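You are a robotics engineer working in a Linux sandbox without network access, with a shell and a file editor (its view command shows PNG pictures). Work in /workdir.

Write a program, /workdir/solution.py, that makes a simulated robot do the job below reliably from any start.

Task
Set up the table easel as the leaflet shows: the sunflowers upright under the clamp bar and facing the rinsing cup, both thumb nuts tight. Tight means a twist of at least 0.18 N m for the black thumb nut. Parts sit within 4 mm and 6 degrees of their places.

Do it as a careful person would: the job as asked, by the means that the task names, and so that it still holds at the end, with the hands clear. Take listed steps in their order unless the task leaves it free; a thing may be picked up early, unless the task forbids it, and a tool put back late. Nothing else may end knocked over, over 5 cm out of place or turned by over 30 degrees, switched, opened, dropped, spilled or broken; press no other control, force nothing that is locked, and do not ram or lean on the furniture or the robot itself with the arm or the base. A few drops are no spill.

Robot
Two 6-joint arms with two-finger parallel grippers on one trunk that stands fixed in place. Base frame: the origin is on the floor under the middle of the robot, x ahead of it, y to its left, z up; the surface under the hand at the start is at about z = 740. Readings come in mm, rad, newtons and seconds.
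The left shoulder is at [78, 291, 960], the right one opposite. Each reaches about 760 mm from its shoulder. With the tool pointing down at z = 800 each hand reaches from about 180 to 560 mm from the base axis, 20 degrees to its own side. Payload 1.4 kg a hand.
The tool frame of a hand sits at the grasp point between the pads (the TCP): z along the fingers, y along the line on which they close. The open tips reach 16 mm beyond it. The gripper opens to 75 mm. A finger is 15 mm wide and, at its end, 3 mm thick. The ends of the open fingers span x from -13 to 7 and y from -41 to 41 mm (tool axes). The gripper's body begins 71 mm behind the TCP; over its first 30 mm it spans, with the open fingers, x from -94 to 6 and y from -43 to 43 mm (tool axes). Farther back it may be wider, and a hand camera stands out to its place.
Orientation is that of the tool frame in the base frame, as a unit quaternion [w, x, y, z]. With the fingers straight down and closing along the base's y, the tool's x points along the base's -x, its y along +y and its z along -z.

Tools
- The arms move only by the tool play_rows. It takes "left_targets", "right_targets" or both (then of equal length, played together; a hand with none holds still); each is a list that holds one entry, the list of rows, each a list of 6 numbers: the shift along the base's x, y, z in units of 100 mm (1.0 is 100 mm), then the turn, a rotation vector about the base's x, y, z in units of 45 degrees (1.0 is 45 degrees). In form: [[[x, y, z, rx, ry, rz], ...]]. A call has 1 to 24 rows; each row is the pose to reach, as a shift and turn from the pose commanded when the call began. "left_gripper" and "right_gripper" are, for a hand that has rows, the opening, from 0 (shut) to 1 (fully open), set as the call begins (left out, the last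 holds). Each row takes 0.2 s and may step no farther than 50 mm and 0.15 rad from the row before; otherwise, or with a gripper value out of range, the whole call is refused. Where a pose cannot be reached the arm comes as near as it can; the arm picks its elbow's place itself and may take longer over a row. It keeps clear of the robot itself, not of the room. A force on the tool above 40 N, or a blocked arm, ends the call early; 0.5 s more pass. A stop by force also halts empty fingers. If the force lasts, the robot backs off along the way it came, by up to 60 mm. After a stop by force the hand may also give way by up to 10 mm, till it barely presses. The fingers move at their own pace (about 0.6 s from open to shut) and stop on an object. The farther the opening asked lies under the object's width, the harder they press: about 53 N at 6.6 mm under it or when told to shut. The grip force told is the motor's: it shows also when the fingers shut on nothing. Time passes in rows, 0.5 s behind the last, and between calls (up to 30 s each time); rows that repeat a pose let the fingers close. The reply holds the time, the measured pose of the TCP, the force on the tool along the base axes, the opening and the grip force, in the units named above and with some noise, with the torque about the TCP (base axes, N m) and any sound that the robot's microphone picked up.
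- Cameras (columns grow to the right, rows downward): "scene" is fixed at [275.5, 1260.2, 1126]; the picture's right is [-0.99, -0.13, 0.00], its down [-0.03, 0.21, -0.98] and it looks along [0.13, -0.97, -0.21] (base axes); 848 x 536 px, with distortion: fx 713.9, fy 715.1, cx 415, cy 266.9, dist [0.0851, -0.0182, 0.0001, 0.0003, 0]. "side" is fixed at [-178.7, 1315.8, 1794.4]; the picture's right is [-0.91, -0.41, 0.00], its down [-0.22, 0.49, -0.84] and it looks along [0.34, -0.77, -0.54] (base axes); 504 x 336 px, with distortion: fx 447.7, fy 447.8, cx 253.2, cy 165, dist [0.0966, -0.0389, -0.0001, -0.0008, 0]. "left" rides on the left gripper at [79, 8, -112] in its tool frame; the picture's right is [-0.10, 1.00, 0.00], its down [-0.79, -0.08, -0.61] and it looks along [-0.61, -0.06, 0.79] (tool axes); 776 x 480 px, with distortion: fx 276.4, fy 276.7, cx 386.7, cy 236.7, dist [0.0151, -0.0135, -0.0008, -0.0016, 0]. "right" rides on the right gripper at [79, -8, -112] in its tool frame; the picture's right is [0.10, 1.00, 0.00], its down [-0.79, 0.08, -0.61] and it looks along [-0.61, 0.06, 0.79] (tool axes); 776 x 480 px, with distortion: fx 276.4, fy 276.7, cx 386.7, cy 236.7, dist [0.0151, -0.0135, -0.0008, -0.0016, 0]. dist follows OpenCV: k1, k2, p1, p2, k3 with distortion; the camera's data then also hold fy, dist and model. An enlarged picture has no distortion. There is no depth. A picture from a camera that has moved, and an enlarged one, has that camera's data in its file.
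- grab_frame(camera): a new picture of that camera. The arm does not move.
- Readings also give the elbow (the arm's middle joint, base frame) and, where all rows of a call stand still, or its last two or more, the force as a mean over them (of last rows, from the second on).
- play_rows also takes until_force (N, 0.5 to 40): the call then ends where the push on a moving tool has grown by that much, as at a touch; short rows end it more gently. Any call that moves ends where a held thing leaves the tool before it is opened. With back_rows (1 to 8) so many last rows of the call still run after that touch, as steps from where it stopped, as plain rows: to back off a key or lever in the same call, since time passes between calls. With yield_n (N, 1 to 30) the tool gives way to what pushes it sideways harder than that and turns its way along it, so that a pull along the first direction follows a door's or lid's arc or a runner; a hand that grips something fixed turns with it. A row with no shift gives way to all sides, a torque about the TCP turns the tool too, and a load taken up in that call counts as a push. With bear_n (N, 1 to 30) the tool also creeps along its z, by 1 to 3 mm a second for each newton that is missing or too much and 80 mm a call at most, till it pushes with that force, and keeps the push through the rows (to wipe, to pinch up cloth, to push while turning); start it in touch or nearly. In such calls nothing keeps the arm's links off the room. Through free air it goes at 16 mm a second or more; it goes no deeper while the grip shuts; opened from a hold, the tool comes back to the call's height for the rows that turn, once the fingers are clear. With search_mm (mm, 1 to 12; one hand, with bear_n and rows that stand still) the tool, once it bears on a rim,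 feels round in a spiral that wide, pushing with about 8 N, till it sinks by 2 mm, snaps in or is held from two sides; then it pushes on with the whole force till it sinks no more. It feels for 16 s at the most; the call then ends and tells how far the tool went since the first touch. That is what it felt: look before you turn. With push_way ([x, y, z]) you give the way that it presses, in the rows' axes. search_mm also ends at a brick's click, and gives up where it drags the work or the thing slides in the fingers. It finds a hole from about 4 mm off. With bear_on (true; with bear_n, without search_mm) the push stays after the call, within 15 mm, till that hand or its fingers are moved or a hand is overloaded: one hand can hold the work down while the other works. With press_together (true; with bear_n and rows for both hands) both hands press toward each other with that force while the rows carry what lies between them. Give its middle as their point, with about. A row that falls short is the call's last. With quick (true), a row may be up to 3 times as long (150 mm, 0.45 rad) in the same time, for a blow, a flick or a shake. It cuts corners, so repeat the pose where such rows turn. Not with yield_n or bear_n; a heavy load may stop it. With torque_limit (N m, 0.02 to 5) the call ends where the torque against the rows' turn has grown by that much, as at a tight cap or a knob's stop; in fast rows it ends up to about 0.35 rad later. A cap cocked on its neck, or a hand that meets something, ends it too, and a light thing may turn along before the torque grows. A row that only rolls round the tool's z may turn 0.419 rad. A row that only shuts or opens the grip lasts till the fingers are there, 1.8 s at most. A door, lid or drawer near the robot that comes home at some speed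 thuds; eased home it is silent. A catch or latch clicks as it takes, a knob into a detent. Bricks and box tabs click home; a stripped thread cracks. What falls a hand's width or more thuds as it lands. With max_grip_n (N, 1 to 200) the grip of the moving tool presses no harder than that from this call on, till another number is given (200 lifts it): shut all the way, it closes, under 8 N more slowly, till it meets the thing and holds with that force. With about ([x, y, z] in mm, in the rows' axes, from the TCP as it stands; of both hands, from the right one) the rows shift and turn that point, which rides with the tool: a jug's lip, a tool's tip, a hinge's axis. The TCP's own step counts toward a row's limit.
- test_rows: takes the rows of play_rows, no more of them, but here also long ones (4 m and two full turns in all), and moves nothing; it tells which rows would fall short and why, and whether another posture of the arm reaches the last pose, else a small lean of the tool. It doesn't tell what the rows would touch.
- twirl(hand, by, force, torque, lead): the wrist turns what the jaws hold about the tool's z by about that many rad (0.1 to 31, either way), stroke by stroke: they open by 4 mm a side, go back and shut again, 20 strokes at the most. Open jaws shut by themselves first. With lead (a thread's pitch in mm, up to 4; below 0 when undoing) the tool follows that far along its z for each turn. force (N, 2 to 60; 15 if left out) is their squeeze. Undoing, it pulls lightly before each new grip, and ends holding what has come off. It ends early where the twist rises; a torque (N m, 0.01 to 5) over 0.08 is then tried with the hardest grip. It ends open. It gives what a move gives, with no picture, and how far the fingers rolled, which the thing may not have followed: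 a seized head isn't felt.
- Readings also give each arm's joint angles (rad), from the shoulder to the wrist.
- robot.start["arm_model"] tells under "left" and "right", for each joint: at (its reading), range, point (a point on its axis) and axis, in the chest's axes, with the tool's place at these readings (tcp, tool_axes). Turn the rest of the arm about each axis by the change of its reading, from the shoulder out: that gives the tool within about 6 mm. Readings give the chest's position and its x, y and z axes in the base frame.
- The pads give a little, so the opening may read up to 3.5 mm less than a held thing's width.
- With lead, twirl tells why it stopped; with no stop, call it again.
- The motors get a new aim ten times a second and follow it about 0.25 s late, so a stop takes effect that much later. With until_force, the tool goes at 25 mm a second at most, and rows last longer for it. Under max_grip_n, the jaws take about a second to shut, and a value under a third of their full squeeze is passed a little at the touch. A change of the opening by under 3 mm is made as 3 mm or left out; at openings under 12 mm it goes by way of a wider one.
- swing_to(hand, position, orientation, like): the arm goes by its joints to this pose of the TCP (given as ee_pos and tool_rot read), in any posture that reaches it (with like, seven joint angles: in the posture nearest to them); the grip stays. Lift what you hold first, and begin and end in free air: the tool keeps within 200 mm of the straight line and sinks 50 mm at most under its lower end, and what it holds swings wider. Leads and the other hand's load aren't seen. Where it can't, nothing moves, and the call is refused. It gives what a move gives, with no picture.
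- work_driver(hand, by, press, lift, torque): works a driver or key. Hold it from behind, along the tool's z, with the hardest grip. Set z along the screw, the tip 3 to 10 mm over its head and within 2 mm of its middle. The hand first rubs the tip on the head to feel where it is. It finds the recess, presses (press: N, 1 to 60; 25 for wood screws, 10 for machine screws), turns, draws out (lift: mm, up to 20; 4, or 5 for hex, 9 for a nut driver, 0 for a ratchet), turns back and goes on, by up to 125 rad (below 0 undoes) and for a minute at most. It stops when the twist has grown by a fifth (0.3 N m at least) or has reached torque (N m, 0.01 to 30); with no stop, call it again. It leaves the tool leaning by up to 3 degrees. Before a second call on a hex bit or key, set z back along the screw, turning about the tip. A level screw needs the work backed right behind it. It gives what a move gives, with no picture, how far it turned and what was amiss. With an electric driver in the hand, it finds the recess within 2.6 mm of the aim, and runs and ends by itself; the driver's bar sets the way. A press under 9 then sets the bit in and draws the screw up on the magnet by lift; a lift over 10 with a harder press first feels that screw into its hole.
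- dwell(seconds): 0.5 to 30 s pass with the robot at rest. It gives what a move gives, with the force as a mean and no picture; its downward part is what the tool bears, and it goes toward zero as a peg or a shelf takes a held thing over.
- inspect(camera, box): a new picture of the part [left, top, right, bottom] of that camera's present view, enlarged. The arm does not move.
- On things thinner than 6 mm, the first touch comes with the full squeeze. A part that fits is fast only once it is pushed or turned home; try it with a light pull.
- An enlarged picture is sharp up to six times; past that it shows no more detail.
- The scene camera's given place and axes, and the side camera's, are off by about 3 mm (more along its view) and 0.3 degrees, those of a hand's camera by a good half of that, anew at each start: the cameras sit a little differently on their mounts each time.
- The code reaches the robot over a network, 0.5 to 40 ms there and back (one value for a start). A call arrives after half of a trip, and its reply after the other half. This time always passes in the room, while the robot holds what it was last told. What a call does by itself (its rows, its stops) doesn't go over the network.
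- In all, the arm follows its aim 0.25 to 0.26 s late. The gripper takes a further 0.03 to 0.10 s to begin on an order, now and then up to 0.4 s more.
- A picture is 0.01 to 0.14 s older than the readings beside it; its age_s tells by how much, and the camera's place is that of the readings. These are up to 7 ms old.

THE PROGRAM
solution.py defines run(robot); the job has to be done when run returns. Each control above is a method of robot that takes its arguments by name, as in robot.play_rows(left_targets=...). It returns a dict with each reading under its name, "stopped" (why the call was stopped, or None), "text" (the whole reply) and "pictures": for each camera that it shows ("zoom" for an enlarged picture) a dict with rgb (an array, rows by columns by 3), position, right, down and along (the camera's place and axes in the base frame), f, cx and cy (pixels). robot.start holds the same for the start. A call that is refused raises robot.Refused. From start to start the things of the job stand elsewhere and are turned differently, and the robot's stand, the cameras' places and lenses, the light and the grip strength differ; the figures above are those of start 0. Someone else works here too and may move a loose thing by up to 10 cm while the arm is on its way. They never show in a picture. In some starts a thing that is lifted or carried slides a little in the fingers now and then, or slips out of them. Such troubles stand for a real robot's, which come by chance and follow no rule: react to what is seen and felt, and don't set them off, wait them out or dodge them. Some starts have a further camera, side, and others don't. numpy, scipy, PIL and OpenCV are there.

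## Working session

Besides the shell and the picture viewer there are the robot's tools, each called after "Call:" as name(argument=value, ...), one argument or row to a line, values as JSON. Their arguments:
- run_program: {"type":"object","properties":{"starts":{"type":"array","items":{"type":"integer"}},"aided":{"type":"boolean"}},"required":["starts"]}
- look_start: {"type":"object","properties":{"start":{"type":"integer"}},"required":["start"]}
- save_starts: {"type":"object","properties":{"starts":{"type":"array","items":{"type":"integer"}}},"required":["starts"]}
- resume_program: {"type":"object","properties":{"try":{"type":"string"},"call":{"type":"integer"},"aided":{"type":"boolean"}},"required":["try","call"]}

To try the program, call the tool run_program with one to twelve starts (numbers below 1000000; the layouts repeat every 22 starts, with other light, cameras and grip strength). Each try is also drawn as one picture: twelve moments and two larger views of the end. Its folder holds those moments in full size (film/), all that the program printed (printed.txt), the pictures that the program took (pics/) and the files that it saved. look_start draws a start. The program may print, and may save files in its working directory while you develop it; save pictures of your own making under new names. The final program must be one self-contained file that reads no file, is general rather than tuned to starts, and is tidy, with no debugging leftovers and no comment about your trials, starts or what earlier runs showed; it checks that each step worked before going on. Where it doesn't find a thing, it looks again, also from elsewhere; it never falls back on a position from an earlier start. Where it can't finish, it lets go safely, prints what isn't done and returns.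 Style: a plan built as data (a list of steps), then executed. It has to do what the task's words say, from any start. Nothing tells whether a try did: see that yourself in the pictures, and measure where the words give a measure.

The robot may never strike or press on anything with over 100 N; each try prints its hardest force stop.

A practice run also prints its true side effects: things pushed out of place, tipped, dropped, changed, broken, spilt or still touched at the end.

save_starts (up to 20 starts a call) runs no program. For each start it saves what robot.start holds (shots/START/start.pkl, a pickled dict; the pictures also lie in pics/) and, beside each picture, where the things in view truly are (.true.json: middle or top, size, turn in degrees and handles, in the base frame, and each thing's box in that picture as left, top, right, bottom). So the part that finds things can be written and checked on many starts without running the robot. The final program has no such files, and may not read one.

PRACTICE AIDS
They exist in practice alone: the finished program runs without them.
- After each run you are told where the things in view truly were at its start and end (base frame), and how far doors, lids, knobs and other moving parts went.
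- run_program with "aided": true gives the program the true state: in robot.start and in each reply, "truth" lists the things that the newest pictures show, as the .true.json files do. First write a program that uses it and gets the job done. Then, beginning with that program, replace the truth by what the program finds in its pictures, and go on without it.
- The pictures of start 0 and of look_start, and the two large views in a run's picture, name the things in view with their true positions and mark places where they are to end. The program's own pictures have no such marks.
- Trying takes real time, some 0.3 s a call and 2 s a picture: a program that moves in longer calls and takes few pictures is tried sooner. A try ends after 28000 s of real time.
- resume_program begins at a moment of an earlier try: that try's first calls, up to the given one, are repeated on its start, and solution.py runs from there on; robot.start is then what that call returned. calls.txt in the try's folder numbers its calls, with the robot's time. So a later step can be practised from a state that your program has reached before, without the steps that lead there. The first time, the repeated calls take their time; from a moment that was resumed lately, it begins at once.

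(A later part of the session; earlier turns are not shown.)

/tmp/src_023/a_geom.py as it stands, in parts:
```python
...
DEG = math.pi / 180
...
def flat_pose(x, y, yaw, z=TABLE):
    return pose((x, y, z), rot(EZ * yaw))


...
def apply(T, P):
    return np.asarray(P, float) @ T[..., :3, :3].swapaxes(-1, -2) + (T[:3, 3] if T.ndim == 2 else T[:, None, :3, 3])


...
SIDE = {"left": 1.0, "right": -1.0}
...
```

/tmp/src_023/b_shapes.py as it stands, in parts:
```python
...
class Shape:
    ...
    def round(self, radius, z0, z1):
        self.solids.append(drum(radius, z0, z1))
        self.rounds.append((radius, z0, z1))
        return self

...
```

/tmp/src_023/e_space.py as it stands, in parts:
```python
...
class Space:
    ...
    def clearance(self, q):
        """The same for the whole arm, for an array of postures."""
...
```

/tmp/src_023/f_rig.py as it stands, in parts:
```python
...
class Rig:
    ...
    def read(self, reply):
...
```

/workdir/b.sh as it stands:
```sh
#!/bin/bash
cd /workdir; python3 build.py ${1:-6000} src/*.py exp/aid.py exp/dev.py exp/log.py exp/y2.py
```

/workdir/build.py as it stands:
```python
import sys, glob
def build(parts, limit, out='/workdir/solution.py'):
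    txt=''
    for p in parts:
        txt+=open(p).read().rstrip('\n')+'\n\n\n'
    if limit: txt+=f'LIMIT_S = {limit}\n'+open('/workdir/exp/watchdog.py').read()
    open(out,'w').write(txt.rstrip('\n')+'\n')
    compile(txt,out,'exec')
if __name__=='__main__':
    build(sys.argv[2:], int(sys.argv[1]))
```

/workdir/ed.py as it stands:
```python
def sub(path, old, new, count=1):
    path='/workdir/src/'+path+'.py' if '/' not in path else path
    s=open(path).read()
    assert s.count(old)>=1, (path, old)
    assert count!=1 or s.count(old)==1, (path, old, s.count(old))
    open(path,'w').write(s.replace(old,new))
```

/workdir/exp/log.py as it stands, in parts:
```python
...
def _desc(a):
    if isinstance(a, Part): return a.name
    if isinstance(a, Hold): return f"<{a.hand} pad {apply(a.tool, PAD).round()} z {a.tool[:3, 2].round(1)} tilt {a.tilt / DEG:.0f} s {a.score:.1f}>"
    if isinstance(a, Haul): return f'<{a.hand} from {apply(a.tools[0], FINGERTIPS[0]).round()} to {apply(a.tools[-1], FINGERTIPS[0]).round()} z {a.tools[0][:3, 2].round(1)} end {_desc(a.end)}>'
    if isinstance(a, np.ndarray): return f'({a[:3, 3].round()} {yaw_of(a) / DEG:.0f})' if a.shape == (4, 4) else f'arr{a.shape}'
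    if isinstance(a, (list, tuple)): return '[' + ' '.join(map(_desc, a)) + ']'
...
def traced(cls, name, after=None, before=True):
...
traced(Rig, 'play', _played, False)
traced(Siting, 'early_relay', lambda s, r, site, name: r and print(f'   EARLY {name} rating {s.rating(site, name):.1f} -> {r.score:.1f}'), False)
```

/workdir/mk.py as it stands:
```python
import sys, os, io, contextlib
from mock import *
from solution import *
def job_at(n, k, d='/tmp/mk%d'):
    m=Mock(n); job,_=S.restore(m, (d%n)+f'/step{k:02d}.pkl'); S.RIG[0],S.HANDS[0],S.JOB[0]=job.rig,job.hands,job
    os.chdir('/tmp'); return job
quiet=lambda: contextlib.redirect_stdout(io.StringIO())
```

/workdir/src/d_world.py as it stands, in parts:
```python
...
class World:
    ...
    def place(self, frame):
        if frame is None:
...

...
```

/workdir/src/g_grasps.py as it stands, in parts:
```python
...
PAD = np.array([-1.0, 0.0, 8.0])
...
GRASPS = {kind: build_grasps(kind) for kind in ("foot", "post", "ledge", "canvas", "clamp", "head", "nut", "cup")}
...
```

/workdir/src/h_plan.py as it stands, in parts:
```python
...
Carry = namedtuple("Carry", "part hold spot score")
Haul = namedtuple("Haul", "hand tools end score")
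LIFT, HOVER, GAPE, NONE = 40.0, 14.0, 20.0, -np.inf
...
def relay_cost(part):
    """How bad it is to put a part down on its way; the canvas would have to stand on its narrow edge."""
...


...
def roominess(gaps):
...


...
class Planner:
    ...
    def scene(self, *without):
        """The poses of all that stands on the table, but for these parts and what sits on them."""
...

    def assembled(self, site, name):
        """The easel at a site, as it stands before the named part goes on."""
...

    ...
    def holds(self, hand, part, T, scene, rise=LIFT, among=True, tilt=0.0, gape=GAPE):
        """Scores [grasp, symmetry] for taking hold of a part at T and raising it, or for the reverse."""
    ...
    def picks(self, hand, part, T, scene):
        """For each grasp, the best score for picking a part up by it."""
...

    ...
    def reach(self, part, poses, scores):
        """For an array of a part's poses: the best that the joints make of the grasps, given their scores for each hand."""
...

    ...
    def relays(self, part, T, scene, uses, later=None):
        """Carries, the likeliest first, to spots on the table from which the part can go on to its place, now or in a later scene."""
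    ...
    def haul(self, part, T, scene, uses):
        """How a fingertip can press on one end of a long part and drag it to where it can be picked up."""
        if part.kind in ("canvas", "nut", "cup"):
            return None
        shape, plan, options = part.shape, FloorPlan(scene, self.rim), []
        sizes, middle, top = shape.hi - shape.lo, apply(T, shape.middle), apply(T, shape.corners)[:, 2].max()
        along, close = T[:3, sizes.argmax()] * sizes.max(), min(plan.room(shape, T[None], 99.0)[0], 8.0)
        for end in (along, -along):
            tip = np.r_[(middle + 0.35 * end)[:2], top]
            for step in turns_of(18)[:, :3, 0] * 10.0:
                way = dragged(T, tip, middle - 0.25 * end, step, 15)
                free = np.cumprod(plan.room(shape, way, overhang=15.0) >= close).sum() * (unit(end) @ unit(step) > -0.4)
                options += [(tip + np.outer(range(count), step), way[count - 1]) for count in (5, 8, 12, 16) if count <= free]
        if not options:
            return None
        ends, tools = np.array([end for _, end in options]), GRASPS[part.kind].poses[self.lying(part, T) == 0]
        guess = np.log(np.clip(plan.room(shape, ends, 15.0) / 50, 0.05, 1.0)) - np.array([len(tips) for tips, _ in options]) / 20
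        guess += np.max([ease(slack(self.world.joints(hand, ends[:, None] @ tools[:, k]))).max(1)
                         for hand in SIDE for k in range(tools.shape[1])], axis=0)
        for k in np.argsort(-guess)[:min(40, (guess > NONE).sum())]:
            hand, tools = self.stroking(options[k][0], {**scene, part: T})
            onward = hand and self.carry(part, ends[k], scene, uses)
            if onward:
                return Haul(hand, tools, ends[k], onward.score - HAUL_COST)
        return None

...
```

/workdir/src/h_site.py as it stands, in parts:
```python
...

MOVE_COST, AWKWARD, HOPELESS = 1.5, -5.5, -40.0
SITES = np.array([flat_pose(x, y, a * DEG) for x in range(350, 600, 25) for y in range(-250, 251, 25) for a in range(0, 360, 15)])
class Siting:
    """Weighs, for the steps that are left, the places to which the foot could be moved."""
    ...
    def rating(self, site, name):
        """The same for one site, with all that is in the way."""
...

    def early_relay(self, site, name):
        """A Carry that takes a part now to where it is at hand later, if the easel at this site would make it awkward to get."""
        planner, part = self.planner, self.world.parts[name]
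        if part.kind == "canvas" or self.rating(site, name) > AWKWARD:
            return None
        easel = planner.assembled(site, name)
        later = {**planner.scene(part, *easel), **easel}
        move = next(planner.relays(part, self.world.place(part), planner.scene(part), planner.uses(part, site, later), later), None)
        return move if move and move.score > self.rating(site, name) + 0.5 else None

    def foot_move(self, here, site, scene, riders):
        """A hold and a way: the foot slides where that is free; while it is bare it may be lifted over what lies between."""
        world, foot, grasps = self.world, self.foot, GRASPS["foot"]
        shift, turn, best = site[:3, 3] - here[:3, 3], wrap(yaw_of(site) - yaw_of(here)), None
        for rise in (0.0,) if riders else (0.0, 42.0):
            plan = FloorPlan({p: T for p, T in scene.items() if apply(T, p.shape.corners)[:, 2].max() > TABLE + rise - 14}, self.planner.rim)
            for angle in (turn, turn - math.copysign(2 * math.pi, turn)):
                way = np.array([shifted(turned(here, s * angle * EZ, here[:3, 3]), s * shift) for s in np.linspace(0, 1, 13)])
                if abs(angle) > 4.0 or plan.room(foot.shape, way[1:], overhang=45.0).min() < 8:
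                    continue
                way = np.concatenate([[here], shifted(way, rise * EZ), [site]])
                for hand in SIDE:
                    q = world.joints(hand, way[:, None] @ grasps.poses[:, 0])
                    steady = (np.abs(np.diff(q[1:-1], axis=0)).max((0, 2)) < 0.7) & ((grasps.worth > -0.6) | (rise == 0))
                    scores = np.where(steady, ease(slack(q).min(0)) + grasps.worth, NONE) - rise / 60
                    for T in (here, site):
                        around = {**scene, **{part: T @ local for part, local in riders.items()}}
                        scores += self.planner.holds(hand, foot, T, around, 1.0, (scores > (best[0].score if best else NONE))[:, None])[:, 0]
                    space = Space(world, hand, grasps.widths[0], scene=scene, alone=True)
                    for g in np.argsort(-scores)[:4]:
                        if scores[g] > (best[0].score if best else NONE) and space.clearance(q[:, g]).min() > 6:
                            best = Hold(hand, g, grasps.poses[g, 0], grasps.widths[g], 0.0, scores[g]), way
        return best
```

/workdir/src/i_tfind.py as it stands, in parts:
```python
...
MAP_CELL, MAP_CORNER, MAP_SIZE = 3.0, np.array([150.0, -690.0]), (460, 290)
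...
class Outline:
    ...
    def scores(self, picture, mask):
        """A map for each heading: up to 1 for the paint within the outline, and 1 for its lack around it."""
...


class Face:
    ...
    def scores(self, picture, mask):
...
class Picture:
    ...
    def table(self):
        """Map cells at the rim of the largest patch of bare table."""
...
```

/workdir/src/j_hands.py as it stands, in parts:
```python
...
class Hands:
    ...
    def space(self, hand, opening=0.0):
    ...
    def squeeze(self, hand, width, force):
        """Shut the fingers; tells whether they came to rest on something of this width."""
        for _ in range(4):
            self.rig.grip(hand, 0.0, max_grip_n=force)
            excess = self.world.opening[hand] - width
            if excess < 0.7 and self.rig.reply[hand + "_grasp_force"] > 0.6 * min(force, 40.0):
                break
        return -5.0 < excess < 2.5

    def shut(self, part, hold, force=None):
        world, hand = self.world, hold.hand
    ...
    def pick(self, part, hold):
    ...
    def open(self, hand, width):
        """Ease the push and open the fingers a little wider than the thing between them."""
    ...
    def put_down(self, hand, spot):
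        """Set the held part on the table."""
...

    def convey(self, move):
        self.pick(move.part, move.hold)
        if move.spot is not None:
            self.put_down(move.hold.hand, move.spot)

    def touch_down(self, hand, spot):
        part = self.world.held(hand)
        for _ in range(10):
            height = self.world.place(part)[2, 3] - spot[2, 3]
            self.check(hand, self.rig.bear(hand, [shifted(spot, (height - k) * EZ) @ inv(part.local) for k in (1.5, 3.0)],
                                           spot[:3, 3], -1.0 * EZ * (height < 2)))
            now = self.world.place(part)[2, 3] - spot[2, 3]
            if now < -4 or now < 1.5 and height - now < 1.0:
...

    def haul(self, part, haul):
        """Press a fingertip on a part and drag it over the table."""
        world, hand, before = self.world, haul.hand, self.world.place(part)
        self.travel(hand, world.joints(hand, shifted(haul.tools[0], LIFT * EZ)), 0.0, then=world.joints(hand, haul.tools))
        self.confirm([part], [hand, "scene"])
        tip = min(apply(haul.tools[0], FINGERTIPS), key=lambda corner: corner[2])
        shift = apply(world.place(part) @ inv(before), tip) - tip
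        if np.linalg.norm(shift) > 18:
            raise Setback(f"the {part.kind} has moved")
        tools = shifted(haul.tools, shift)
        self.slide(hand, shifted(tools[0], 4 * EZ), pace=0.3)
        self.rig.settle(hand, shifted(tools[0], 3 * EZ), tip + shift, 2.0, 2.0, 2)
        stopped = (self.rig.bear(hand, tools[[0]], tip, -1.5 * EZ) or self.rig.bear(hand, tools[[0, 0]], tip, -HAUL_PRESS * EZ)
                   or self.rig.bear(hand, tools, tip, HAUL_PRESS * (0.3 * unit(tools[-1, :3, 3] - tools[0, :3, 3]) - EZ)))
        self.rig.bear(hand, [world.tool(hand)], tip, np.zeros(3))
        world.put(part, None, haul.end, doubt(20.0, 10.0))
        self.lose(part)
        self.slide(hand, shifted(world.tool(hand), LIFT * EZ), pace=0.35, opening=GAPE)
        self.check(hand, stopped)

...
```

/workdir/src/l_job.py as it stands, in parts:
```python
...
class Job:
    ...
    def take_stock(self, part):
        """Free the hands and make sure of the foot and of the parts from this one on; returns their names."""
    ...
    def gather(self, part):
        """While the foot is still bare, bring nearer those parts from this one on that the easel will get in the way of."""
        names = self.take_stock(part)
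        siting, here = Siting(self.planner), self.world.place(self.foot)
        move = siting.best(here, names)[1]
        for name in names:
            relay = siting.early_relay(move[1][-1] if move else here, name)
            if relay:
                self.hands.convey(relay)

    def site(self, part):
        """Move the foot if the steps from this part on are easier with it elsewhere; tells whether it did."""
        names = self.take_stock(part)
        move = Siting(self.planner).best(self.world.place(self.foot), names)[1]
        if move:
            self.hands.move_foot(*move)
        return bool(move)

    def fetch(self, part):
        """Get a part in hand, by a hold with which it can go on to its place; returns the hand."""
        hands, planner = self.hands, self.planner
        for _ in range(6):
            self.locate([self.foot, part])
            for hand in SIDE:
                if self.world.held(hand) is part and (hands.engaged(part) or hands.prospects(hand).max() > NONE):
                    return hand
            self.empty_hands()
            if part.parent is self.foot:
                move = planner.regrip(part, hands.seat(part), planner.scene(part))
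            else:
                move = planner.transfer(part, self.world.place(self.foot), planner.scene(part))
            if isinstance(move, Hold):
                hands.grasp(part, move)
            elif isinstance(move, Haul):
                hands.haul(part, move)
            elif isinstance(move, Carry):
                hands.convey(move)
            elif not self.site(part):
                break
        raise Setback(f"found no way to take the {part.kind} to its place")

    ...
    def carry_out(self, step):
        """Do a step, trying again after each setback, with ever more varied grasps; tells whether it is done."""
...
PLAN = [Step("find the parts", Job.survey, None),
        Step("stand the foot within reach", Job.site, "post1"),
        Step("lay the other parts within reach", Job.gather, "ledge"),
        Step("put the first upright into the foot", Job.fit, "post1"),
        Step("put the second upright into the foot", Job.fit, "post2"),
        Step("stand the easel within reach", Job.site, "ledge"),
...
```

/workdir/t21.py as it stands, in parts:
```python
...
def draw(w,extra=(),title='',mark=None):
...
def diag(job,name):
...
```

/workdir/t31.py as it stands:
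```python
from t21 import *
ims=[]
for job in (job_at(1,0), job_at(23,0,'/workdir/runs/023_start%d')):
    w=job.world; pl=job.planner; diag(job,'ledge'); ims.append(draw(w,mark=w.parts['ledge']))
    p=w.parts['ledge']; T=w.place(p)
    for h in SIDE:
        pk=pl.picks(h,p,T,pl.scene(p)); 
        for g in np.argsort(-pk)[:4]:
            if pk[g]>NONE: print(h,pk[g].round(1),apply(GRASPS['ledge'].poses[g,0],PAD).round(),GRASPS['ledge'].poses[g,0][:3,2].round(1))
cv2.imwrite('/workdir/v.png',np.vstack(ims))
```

View /workdir/v.png

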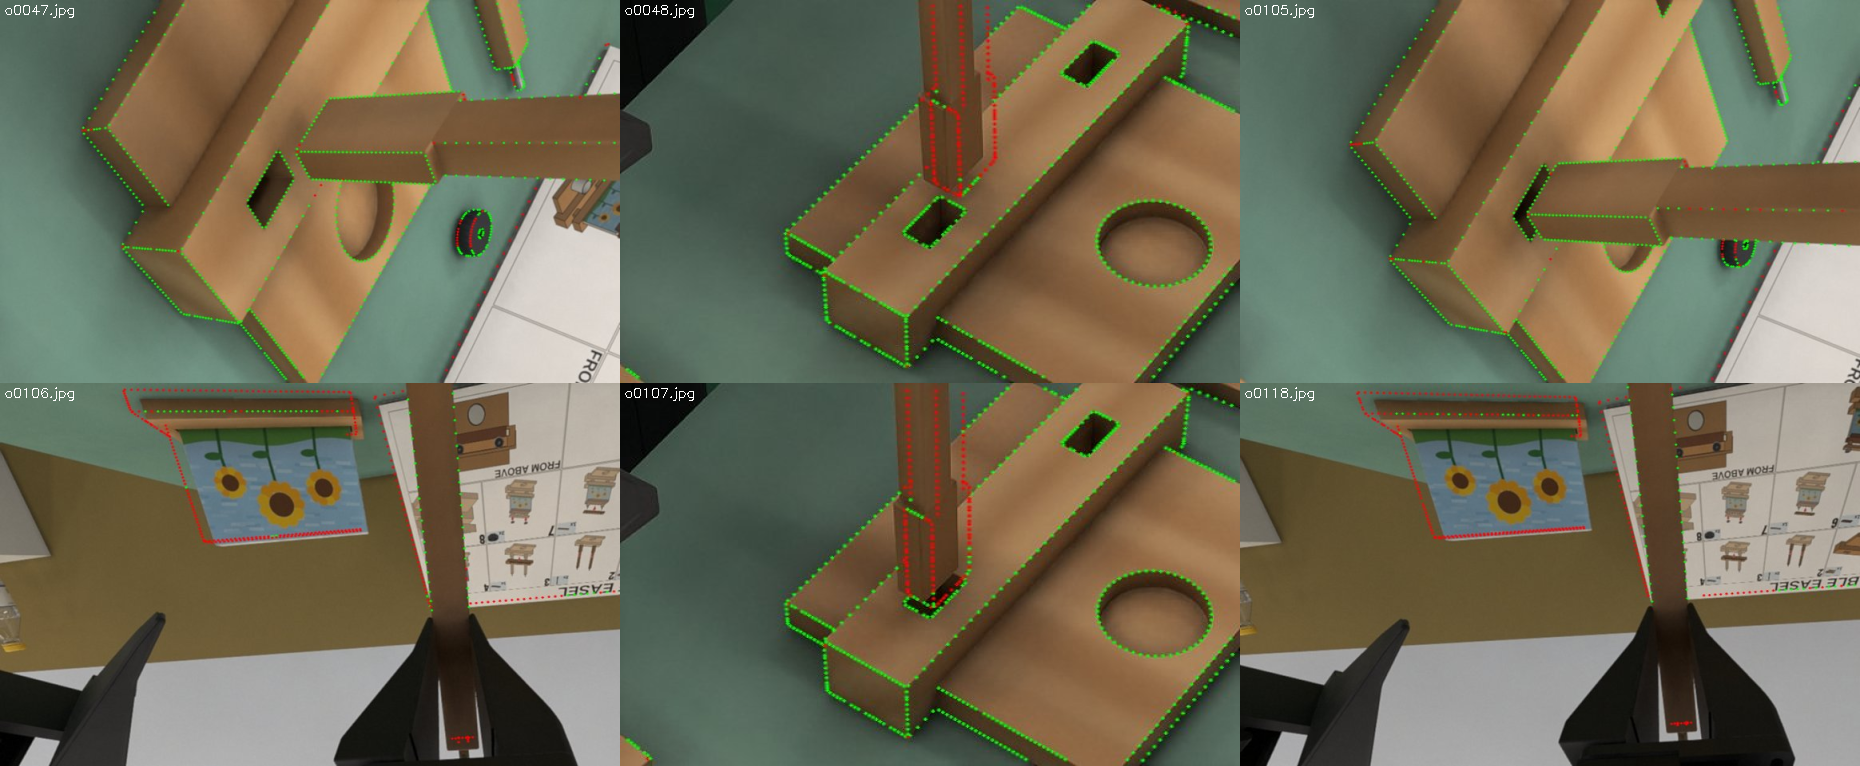

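```bash
cd /workdir && sed -i 's/m=Mock(n); job/m=Mock(n%22); job/' mk.py && timeout 500 python3 t31.py
```

```text
ledge at [ 688. -363.  753.] -62 foot [ 448. -121.] 176
   left: reach 0 (best -0.09) alone 0 in scene 0 seat 4
   right: reach 24 (best 0.33) alone 4 in scene 0 seat 0
ledge at [ 694. -365.  753.] -61 foot [ 452. -124.] 177
   left: reach 0 (best -0.09) alone 0 in scene 0 seat 4
   right: reach 23 (best 0.35) alone 6 in scene 2 seat 1
right -2.2 [-96. -11.  15.] [ 0.5  0.  -0.9]
right -2.8 [-86. -11.  15.] [ 0.5  0.  -0.9]
```

View /workdir/v.png

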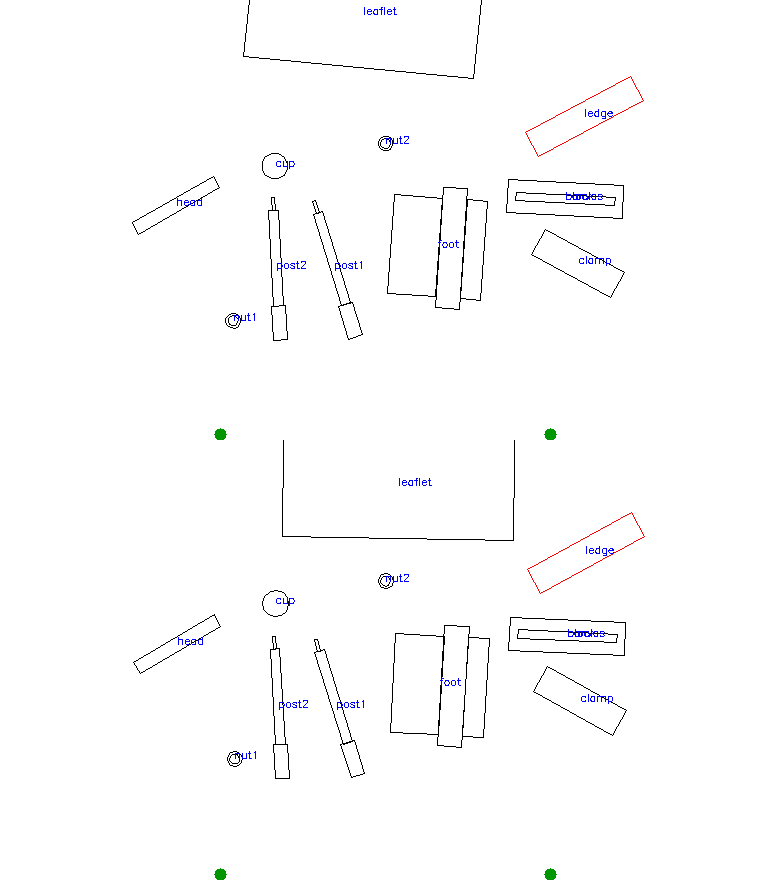

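```bash
cd /workdir && cat > t32.py <<'EOF'
from t21 import *
for job in (job_at(1,1), job_at(23,0,'/workdir/runs/023_start%d'), job_at(23,3,'/workdir/runs/023_start%d')):
    w=job.world; pl=job.planner; p=w.parts['ledge']; T=w.place(p); sc=pl.scene(p)
    diag(job,'ledge')
    uses=dict.fromkeys(SIDE,GRASPS['ledge'].worth)
    _st=Planner.stroking
    def st(self,tips,scene):
        r=_st(self,tips,scene); print('   stroke',tips[0].round(),tips[-1].round(),r[0]); return r
    Planner.stroking=st
    t=time.time(); h=pl.haul(p,T,sc,pl.uses(p,flat_pose(450,-75,-90*DEG),pl.scene(p,job.foot))); print(h and (S._desc(h),h.score),time.time()-t)
    Planner.stroking=_st
EOF
timeout 500 python3 t32.py | awk '!/stroke/ || c++<100' | cut -c1-150 | head -100
```

```text
ledge at [ 688. -363.  753.] -62 foot [450. -75.] -90
   left: reach 0 (best -0.09) alone 0 in scene 0 seat 8
   right: reach 24 (best 0.33) alone 4 in scene 0 seat 6
   stroke [ 723. -430.  766.] [ 754. -404.  766.] right
   stroke [ 723. -430.  766.] [ 777. -385.  766.] None
   stroke [ 653. -296.  766.] [ 633. -262.  766.] None
   stroke [ 653. -296.  766.] [ 622. -271.  766.] None
   stroke [ 653. -296.  766.] [ 622. -322.  766.] None
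   stroke [ 653. -296.  766.] [ 615. -310.  766.] None
   stroke [ 653. -296.  766.] [ 618. -236.  766.] None
   stroke [ 653. -296.  766.] [ 598. -201.  766.] None
   stroke [ 653. -296.  766.] [ 578. -166.  766.] None
None 0.9469778537750244
ledge at [ 694. -365.  753.] -61 foot [ 452. -124.] 177
   left: reach 0 (best -0.09) alone 0 in scene 0 seat 4
   right: reach 23 (best 0.35) alone 6 in scene 2 seat 1
   stroke [ 730. -432.  766.] [ 761. -406.  766.] right
('<right from [ 738. -417.  771.] to [ 769. -391.  771.] z [ 0.7 -0.1 -0.7] end ([ 714. -346.  740.] -44)>', np.float64(-8.65982435790871)) 0.33600950
ledge at [ 693. -362.  753.] -61 foot [ 451. -120.] 177
   left: reach 0 (best -0.09) alone 0 in scene 0 seat 3
   right: reach 23 (best 0.34) alone 6 in scene 0 seat 0
   stroke [ 729. -429.  766.] [ 759. -403.  766.] right
('<right from [ 737. -414.  771.] to [ 767. -388.  771.] z [ 0.7 -0.1 -0.7] end ([ 713. -342.  740.] -44)>', np.float64(-8.640048506388194)) 0.3959162
```

```bash
cd /workdir && cat > /tmp/e3.py <<'EOF'
from ed import sub
sub('h_plan', "for heading in (0, -30, 30) for lean in (10, 20, 30, 39, 47) for roll", "for heading in range(-60, 61, 20) for lean in (10, 20, 30, 39, 47) for roll")
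sub('h_plan', """            for k in np.argsort(-scores)[:min(20, (scores > best[0]).sum())]:
                if space.clearance(q[:, k]).min() > 4.0:
                    best = scores[k], hand, tools[:, k]
                    break
""", """            for postures in q:
                left = scores > best[0]
                if left.any():
                    scores[left] += roominess(space.clearance(postures[left]) - 2.5)
            if scores.max() > best[0]:
                best = scores.max(), hand, tools[:, scores.argmax()]
""")
EOF
python3 /tmp/e3.py && ./b.sh 11000 && timeout 500 python3 t32.py | cut -c1-170 | head -100
```

```text
ledge at [ 688. -363.  753.] -62 foot [450. -75.] -90
   left: reach 0 (best -0.09) alone 0 in scene 0 seat 8
   right: reach 24 (best 0.33) alone 4 in scene 0 seat 6
   stroke [ 723. -430.  766.] [ 754. -404.  766.] right
   stroke [ 723. -430.  766.] [ 777. -385.  766.] None
   stroke [ 653. -296.  766.] [ 633. -262.  766.] right
   stroke [ 653. -296.  766.] [ 622. -271.  766.] None
   stroke [ 653. -296.  766.] [ 622. -322.  766.] None
   stroke [ 653. -296.  766.] [ 615. -310.  766.] None
   stroke [ 653. -296.  766.] [ 618. -236.  766.] right
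   stroke [ 653. -296.  766.] [ 598. -201.  766.] right
   stroke [ 653. -296.  766.] [ 578. -166.  766.] right
None 1.7382736206054688
ledge at [ 694. -365.  753.] -61 foot [ 452. -124.] 177
   left: reach 0 (best -0.09) alone 0 in scene 0 seat 4
   right: reach 23 (best 0.35) alone 6 in scene 2 seat 1
   stroke [ 730. -432.  766.] [ 761. -406.  766.] right
('<right from [ 738. -417.  771.] to [ 769. -391.  771.] z [ 0.7 -0.1 -0.7] end ([ 714. -346.  740.] -44)>', np.float64(-8.65982435790871)) 0.48298215866088867
ledge at [ 693. -362.  753.] -61 foot [ 451. -120.] 177
   left: reach 0 (best -0.09) alone 0 in scene 0 seat 3
   right: reach 23 (best 0.34) alone 6 in scene 0 seat 0
   stroke [ 729. -429.  766.] [ 759. -403.  766.] right
('<right from [ 737. -414.  771.] to [ 767. -388.  771.] z [ 0.7 -0.1 -0.7] end ([ 713. -342.  740.] -44)>', np.float64(-8.640048506388194)) 0.3793179988861084
```

```bash
cd /workdir && cat > t33.py <<'EOF'
from t21 import *
job=job_at(1,1)
w=job.world; pl=job.planner; p=w.parts['ledge']; T=w.place(p); sc=pl.scene(p); G=GRASPS['ledge']
uses=pl.uses(p,w.place(job.foot),sc)
for h in SIDE:
    for g in np.flatnonzero(uses[h]>NONE): print('use',h,uses[h][g].round(1),apply(G.poses[g,0],PAD).round(),G.poses[g,0][:3,2].round(1),G.poses[g,0][:3,1].round(1))
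_c=Planner.carry; ims=[]
def c(self,part,T,scene,uses):
    r=_c(self,part,T,scene,uses); print(S._desc(T),r and r.score,{h:(pl.picks(h,part,T,scene)>NONE).sum() for h in SIDE},{h:(pl.picks(h,part,T,{})>NONE).sum() for h in SIDE}); ims.append((part,T)); return r
Planner.carry=c
pl.haul(p,T,sc,uses)
cv2.imwrite('/workdir/v.png',draw(w,ims,mark=p))
EOF
timeout 500 python3 t33.py | cut -c1-170 | head -100
```

```text
use left -0.6 [-96. -11.  15.] [ 0.7  0.  -0.7] [0. 1. 0.]
use left -1.5 [-96. -11.  15.] [ 0.6  0.  -0.8] [0. 1. 0.]
use left -2.2 [-96. -11.  15.] [ 0.6  0.  -0.8] [ 0. -1.  0.]
use left -0.5 [-86. -11.  15.] [ 0.7  0.  -0.7] [0. 1. 0.]
use right -1.7 [ 86. -11.  15.] [-0.7  0.  -0.7] [ 0. -1.  0.]
use right -1.9 [ 96. -11.  15.] [-0.6  0.  -0.8] [0. 1. 0.]
use right -3.3 [ 96. -11.  15.] [-0.6  0.  -0.8] [ 0. -1.  0.]
use right -2.0 [ 96. -11.  15.] [-0.7  0.  -0.7] [ 0. -1.  0.]
([ 708. -343.  740.] -45) None {'left': np.int64(0), 'right': np.int64(0)} {'left': np.int64(0), 'right': np.int64(8)}
([ 678. -323.  740.] -61) None {'left': np.int64(0), 'right': np.int64(0)} {'left': np.int64(0), 'right': np.int64(8)}
([ 664. -297.  740.] -61) None {'left': np.int64(0), 'right': np.int64(1)} {'left': np.int64(0), 'right': np.int64(14)}
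([ 644. -262.  740.] -61) None {'left': np.int64(0), 'right': np.int64(9)} {'left': np.int64(0), 'right': np.int64(20)}
([ 624. -227.  740.] -61) None {'left': np.int64(0), 'right': np.int64(6)} {'left': np.int64(0), 'right': np.int64(27)}
```

```bash
cd /workdir && cat > /tmp/e4.py <<'EOF'
from ed import sub
s=open('src/h_site.py').read()
a,b=s.index('    def early_relay'),s.index('    def foot_move')
s=s[:a]+'''    def early_move(self, here, names):
        """A move that brings one of the parts nearer now, because it would be awkward to get once the easel stands."""
        planner, move = self.planner, self.best(here, names)[1]
        site = move[1][-1] if move else here
        for part in (self.world.parts[name] for name in names if name != "canvas" and self.rating(site, name) < AWKWARD):
            easel, T, scene = planner.assembled(site, part.name), self.world.place(part), planner.scene(part)
            later, anyhow = {**planner.scene(part, *easel), **easel}, GRASPS[part.kind].worth - relay_cost(part)
            if max(planner.picks(hand, part, T, later).max() for hand in SIDE) < -1.0:
                uses = {hand: np.maximum(use, anyhow) for hand, use in planner.uses(part, site, later).items()}
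                move = next(planner.relays(part, T, scene, uses, later), None) or planner.haul(part, T, scene, uses)
                if move and move.score > self.rating(site, part.name) + 0.5:
                    return move
        return None

'''+s[b:]
open('src/h_site.py','w').write(s)
sub('h_plan','Haul = namedtuple("Haul", "hand tools end score")','Haul = namedtuple("Haul", "part hand tools end score")')
sub('h_plan','return Haul(hand, tools','return Haul(part, hand, tools')
sub('j_hands','''    def convey(self, move):
        self.pick(move.part, move.hold)
        if move.spot is not None:
            self.put_down(move.hold.hand, move.spot)

''','')
sub('j_hands','''    def haul(self, part, haul):
        """Press a fingertip on a part and drag it over the table."""
        world, hand, before = self.world, haul.hand, self.world.place(part)
''','''    def convey(self, move):
        """Carry out a Haul or a Carry."""
        if isinstance(move, Haul):
            return self.haul(move)
        self.pick(move.part, move.hold)
        if move.spot is not None:
            self.put_down(move.hold.hand, move.spot)

    def haul(self, haul):
        """Press a fingertip on a part and drag it over the table."""
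        world, part, hand, before = self.world, haul.part, haul.hand, self.world.place(haul.part)
''')
sub('l_job','''            elif isinstance(move, Haul):
                hands.haul(part, move)
            elif isinstance(move, Carry):
''','''            elif move:
''')
s=open('src/l_job.py').read()
a,b=s.index('        names = self.take_stock(part)\n        siting'),s.index('    def site(')
s=s[:a]+'''        for _ in range(4):
            names = self.take_stock(part)
            move = Siting(self.planner).early_move(self.world.place(self.foot), names)
            if not move:
                break
            self.hands.convey(move)

'''+s[b:]
open('src/l_job.py','w').write(s)
sub('exp/log.py',"traced(Siting, 'early_relay', lambda s, r, site, name: r and print(f'   EARLY {name} rating {s.rating(site, name):.1f} -> {r.score:.1f}'), False)","traced(Siting, 'early_move', lambda s, r, *a: r and print(f'   EARLY {r.part.name} {type(r).__name__} -> {r.score:.1f}'), False)")
sub('h_site','1.5, -5.5, -40.0','1.5, -5.0, -40.0')
EOF
python3 /tmp/e4.py && ./b.sh 11000 && cat > t34.py <<'EOF'
from t21 import *
job=job_at(23,0,'/workdir/runs/023_start%d')
job.world.parts['foot'].misses=0
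sys.stdout=open('/tmp/t34.log','w',buffering=1)
for step in PLAN[1:]:
    print('=====',step.text)
    if not job.carry_out(step): print('GAVE UP'); break
EOF
export OMP_NUM_THREADS=1 OPENBLAS_NUM_THREADS=1; timeout 280 python3 t34.py; grep -E "EARLY|SITE|=====|GAVE|BUG|grasp|put_down|haul" /tmp/t34.log | cut -c1-200;  timeout 290 python3 mock.py 1;  grep -E "EARLY|SITE|=====|GAVE|BUG|grasp|put_down|haul" /tmp/mk1/log.txt | cut -c1-200
```

```text
===== stand the foot within reach
[21 16s 30r] SITE ([ 452. -124.  740.] 177) -> ([ 452. -124.  740.] 177) score -14.8 evals 55 post1:-0.8 post2:-0.6 ledge:-8.7 canvas:-0.8 clamp:-0.4 head:-1.5 nut1:-0.9 nut2:-0.9 cup:-0.1
===== lay the other parts within reach
[21 16s 41r] SITE ([ 452. -124.  740.] 177) -> ([ 452. -124.  740.] 177) score -13.4 evals 7 ledge:-8.7 canvas:-0.8 clamp:-0.4 head:-1.5 nut1:-0.9 nut2:-0.9 cup:-0.1
===== put the first upright into the foot
[21 16s 42r] grasp post1 <left pad [ 0. -6. 80.] z [ 0.   0.9 -0.3] tilt 0 s -0.8>
===== put the second upright into the foot
[43 0s 43r] grasp post2 <left pad [ 0. -6. 80.] z [ 0.   0.9 -0.3] tilt 0 s -0.6>
===== stand the easel within reach
[65 0s 55r] SITE ([ 452. -124.  740.] 177) -> ([ 452. -124.  740.] 177) score -13.4 evals 7 ledge:-8.7 canvas:-0.9 clamp:-0.4 head:-1.5 nut1:-0.9 nut2:-0.9 cup:-0.1
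===== slide the ledge down the uprights
[65 0s 56r] haul <right from [ 738. -417.  771.] to [ 769. -391.  771.] z [ 0.7 -0.1 -0.7] end ([ 714. -346.  740.] -44)>
[73 0s 57r] grasp ledge <right pad [-86. -11.  15.] z [ 0.5  0.  -0.9] tilt 0 s -2.5>
[80 0s 57r] put_down right ([409. 179. 740.] 96)
[94 0s 59r] grasp ledge <left pad [ 96. -11.  15.] z [-0.6  0.  -0.8] tilt 0 s -2.2>
===== stand the canvas in the ledge
[141 0s 63r] grasp canvas <right pad [  0.   0. 118.] z [-0.3  0.  -0.9] tilt 7 s -0.9>
===== slide the clamp bar onto the canvas
[166 0s 65r] grasp clamp <right pad [  0. -12.  14.] z [-0.5  0.  -0.9] tilt 0 s -0.4>
===== put the head bar on the studs
[198 0s 67r] grasp head <left pad [72. -0. 14.] z [-0.7  0.  -0.7] tilt 0 s -1.5>
===== tighten the first thumb nut
[220 0s 69r] grasp nut1 <right pad [ 0.  0. 14.] z [ 0.2  0.7 -0.7] tilt 0 s -0.9>
===== tighten the second thumb nut
[386 0s 71r] grasp nut2 <left pad [ 0. -0. 14.] z [ 0.6 -0.4 -0.7] tilt 0 s -0.9>
===== set the rinsing cup in its recess
[530 0s 74r] grasp cup <left pad [ 0.  0. 35.] z [ 0.6  0.  -0.8] tilt 0 s -0.1>
===== take the hands clear
done | 0 setbacks []
1 543 2802 210
===== [0 0s 2r] find the parts
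===== [2 0s 2r] stand the foot within reach
[2 0s 64r] SITE ([ 448. -121.  740.] 176) -> ([450. -75. 740.] -90) score -18.6 evals 56 post1:-0.6 post2:-0.7 ledge:-8.9 canvas:-1.6 clamp:-0.7 head:-1.2 nut1:-0.9 nut2:-3.3 cup:-0.2
[3 0s 64r] grasp foot <right pad [ 0.  0. 29.] z [ 0.  0. -1.] tilt 0 s -0.7>
===== [14 0s 64r] lay the other parts within reach
[14 0s 114r] SITE ([450. -75. 740.] -90) -> ([400. 100. 740.] -90) score -15.8 evals 27 ledge:-8.9 canvas:-1.7 clamp:-0.7 head:-0.8 nut1:-0.8 nut2:-1.1 cup:-0.4
===== [14 0s 115r] put the first upright into the foot
[14 0s 115r] grasp post1 <left pad [ 0. -6. 80.] z [ 0.   0.9 -0.3] tilt 0 s -0.6>
===== [37 0s 117r] put the second upright into the foot
[37 0s 117r] grasp post2 <left pad [ 0. -6. 80.] z [ 0.   0.9 -0.3] tilt 0 s -0.7>
===== [64 0s 119r] stand the easel within reach
[64 0s 167r] SITE ([450. -75. 740.] -90) -> ([400. 100. 740.] -90) score -15.8 evals 27 ledge:-8.9 canvas:-1.7 clamp:-0.7 head:-0.8 nut1:-0.8 nut2:-1.1 cup:-0.4
[67 0s 167r] grasp foot <left pad [-95.   0.  32.] z [ 0.7  0.  -0.7] tilt 0 s -1.4>
===== [77 0s 168r] slide the ledge down the uprights
[77 0s 183r] haul <right from [ 658. -306.  778.] to [ 623. -245.  778.] z [ 0.4 -0.6 -0.7] end ([ 664. -297.  740.] -61)>
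[86 0s 183r] grasp ledge <right pad [  0. -11.  15.] z [ 0.7  0.  -0.7] tilt 0 s -2.7>
[92 0s 184r] put_down right ([ 480. -109.  740.] -1)
[102 0s 184r] grasp ledge <left pad [-86. -11.  15.] z [ 0.7  0.  -0.7] tilt 0 s -1.8>
===== [148 0s 186r] stand the canvas in the ledge
[148 0s 187r] grasp canvas <right pad [-15.   0. 118.] z [-0.6  0.  -0.8] tilt 7 s -1.7>
===== [170 0s 189r] slide the clamp bar onto the canvas
[170 0s 189r] grasp clamp <right pad [ 25. -12.  14.] z [-0.7  0.  -0.7] tilt 0 s -0.7>
===== [202 0s 191r] put the head bar on the studs
[202 0s 191r] grasp head <left pad [30.  0. 14.] z [ 0.7  0.  -0.7] tilt 0 s -0.8>
===== [226 0s 192r] tighten the first thumb nut
[226 0s 192r] grasp nut1 <left pad [ 0.  0. 14.] z [-0.4 -0.2 -0.9] tilt 0 s -0.8>
===== [370 0s 194r] tighten the second thumb nut
[370 0s 194r] grasp nut2 <right pad [ 0.  0. 14.] z [-0.5  0.5 -0.7] tilt 0 s -1.1>
===== [515 0s 197r] set the rinsing cup in its recess
[515 0s 197r] grasp cup <left pad [ 0.  0. 35.] z [-0.7  0.  -0.7] tilt 0 s -0.4>
===== [538 0s 202r] take the hands clear
```

```bash
cd /workdir && cat > t35.py <<'EOF'
from t21 import *
job=job_at(23,0,'/workdir/runs/023_start%d')
w=job.world; pl=job.planner; part=p=w.parts['ledge']; site=w.place(job.foot); G=GRASPS['ledge']
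easel, T, scene = pl.assembled(site, part.name), w.place(part), pl.scene(part)
later, anyhow = {**pl.scene(part, *easel), **easel}, G.worth - relay_cost(part)
print([pl.picks(hand, part, T, later).max() for hand in SIDE],[pl.picks(hand, part, T, scene).max() for hand in SIDE])
uses = {hand: np.maximum(use, anyhow) for hand, use in pl.uses(part, site, later).items()}
spots,g=pl.spots(part,T,scene,later); print(len(spots))
picks = {hand: pl.picks(hand, part, T, scene) + G.worth for hand in SIDE}
g2=pl.reach(part, spots, picks); print((g2>NONE).sum())
for s in spots[g2>NONE]: print(S._desc(s), pl.holds('right',part,s,scene,among=(picks['right']>NONE)[:,None]).max())
print(next(pl.relays(part, T, scene, uses, later), None))
cv2.imwrite('/workdir/v.png',draw(w,[(p,s) for s in spots[g2>NONE]],mark=p))
EOF
timeout 500 python3 t35.py | cut -c1-170 | head -60
```

```text
[np.float64(-inf), np.float64(-inf)] [np.float64(-inf), np.float64(-2.1736124836516444)]
0
0
None
```

```bash
cd /workdir && grep -n "SURROUNDINGS\|^TRUNK\|^CHEST" src/b_shapes.py src/a_geom.py; cat > t36.py <<'EOF'
from t21 import *
ims=[]
for n in (9,12,13,14,15,17,18,19,20,21,22,23):
    job=job_at(n,0,'/workdir/runs/023_start%d'); w=job.world
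    im=draw(w,title=str(n)); s=0.55
    px=lambda P: np.column_stack([(700-P[:,1])*s,(900-P[:,0])*s]).astype(np.int32)
    for pa in job.finder.patches:
        P=MAP_CORNER+MAP_CELL*pa[:,0]; cv2.polylines(im,[px(P)],True,(0,160,0),1)
    cv2.polylines(im,[cv2.convexHull(px(job.planner.rim))],True,(0,0,255),1)
    P=MAP_CORNER+MAP_CELL*np.vstack(job.finder.patches)[:,0]; print(n,P.min(0),P.max(0),job.planner.rim.min(0).round(),job.planner.rim.max(0).round())
    ims.append(cv2.resize(im,None,fx=0.8,fy=0.8,interpolation=cv2.INTER_AREA))
cv2.imwrite('/workdir/v.png',np.vstack([np.hstack(ims[k:k+3]) for k in range(0,12,3)]))
EOF
timeout 500 python3 t36.py
```

```text
src/b_shapes.py:187:CHEST = cuboid((-90, -440, 780), (168, 440, 862))
src/b_shapes.py:188:TRUNK = [CHEST, drum(55, 860, 1800), drum(50, 860, 970, 60, 300), drum(50, 860, 970, 60, -300)]
src/b_shapes.py:189:SURROUNDINGS = [cuboid((150, 690, 700), (1200, 1200, 1020)), cuboid((150, -1300, 700), (1200, -800, 1100))]
9 [ 285. -690.] [987. 474.] [ 324. -498.  740.] [ 951.  276. 1004.]
12 [ 276. -690.] [1017.  513.] [ 352. -529.  740.] [ 971.  295. 1004.]
13 [ 195. -690.] [957. 501.] [ 243. -587.  740.] [ 801.  299. 1004.]
14 [ 168. -690.] [885. 519.] [ 234. -518.  740.] [ 820.  422. 1004.]
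15 [ 150. -690.] [882. 294.] [ 208. -687.  740.] [ 856.  183. 1004.]
17 [ 150. -690.] [897. 453.] [ 257. -581.  740.] [ 845.  366. 1004.]
18 [ 228. -642.] [936. 558.] [ 273. -550.  740.] [ 916.  364. 1004.]
19 [ 282. -690.] [1017.  390.] [ 307. -635.  740.] [ 951.  257. 1004.]
20 [ 183. -690.] [939. 510.] [ 237. -589.  740.] [ 764.  316. 1004.]
21 [ 228. -690.] [1017.  465.] [ 283. -567.  740.] [ 902.  312. 1004.]
22 [ 150. -690.] [993. 525.] [ 278. -540.  740.] [ 919.  431. 1004.]
23 [ 240. -654.] [939. 543.] [ 284. -472.  740.] [ 916.  457. 1004.]
```

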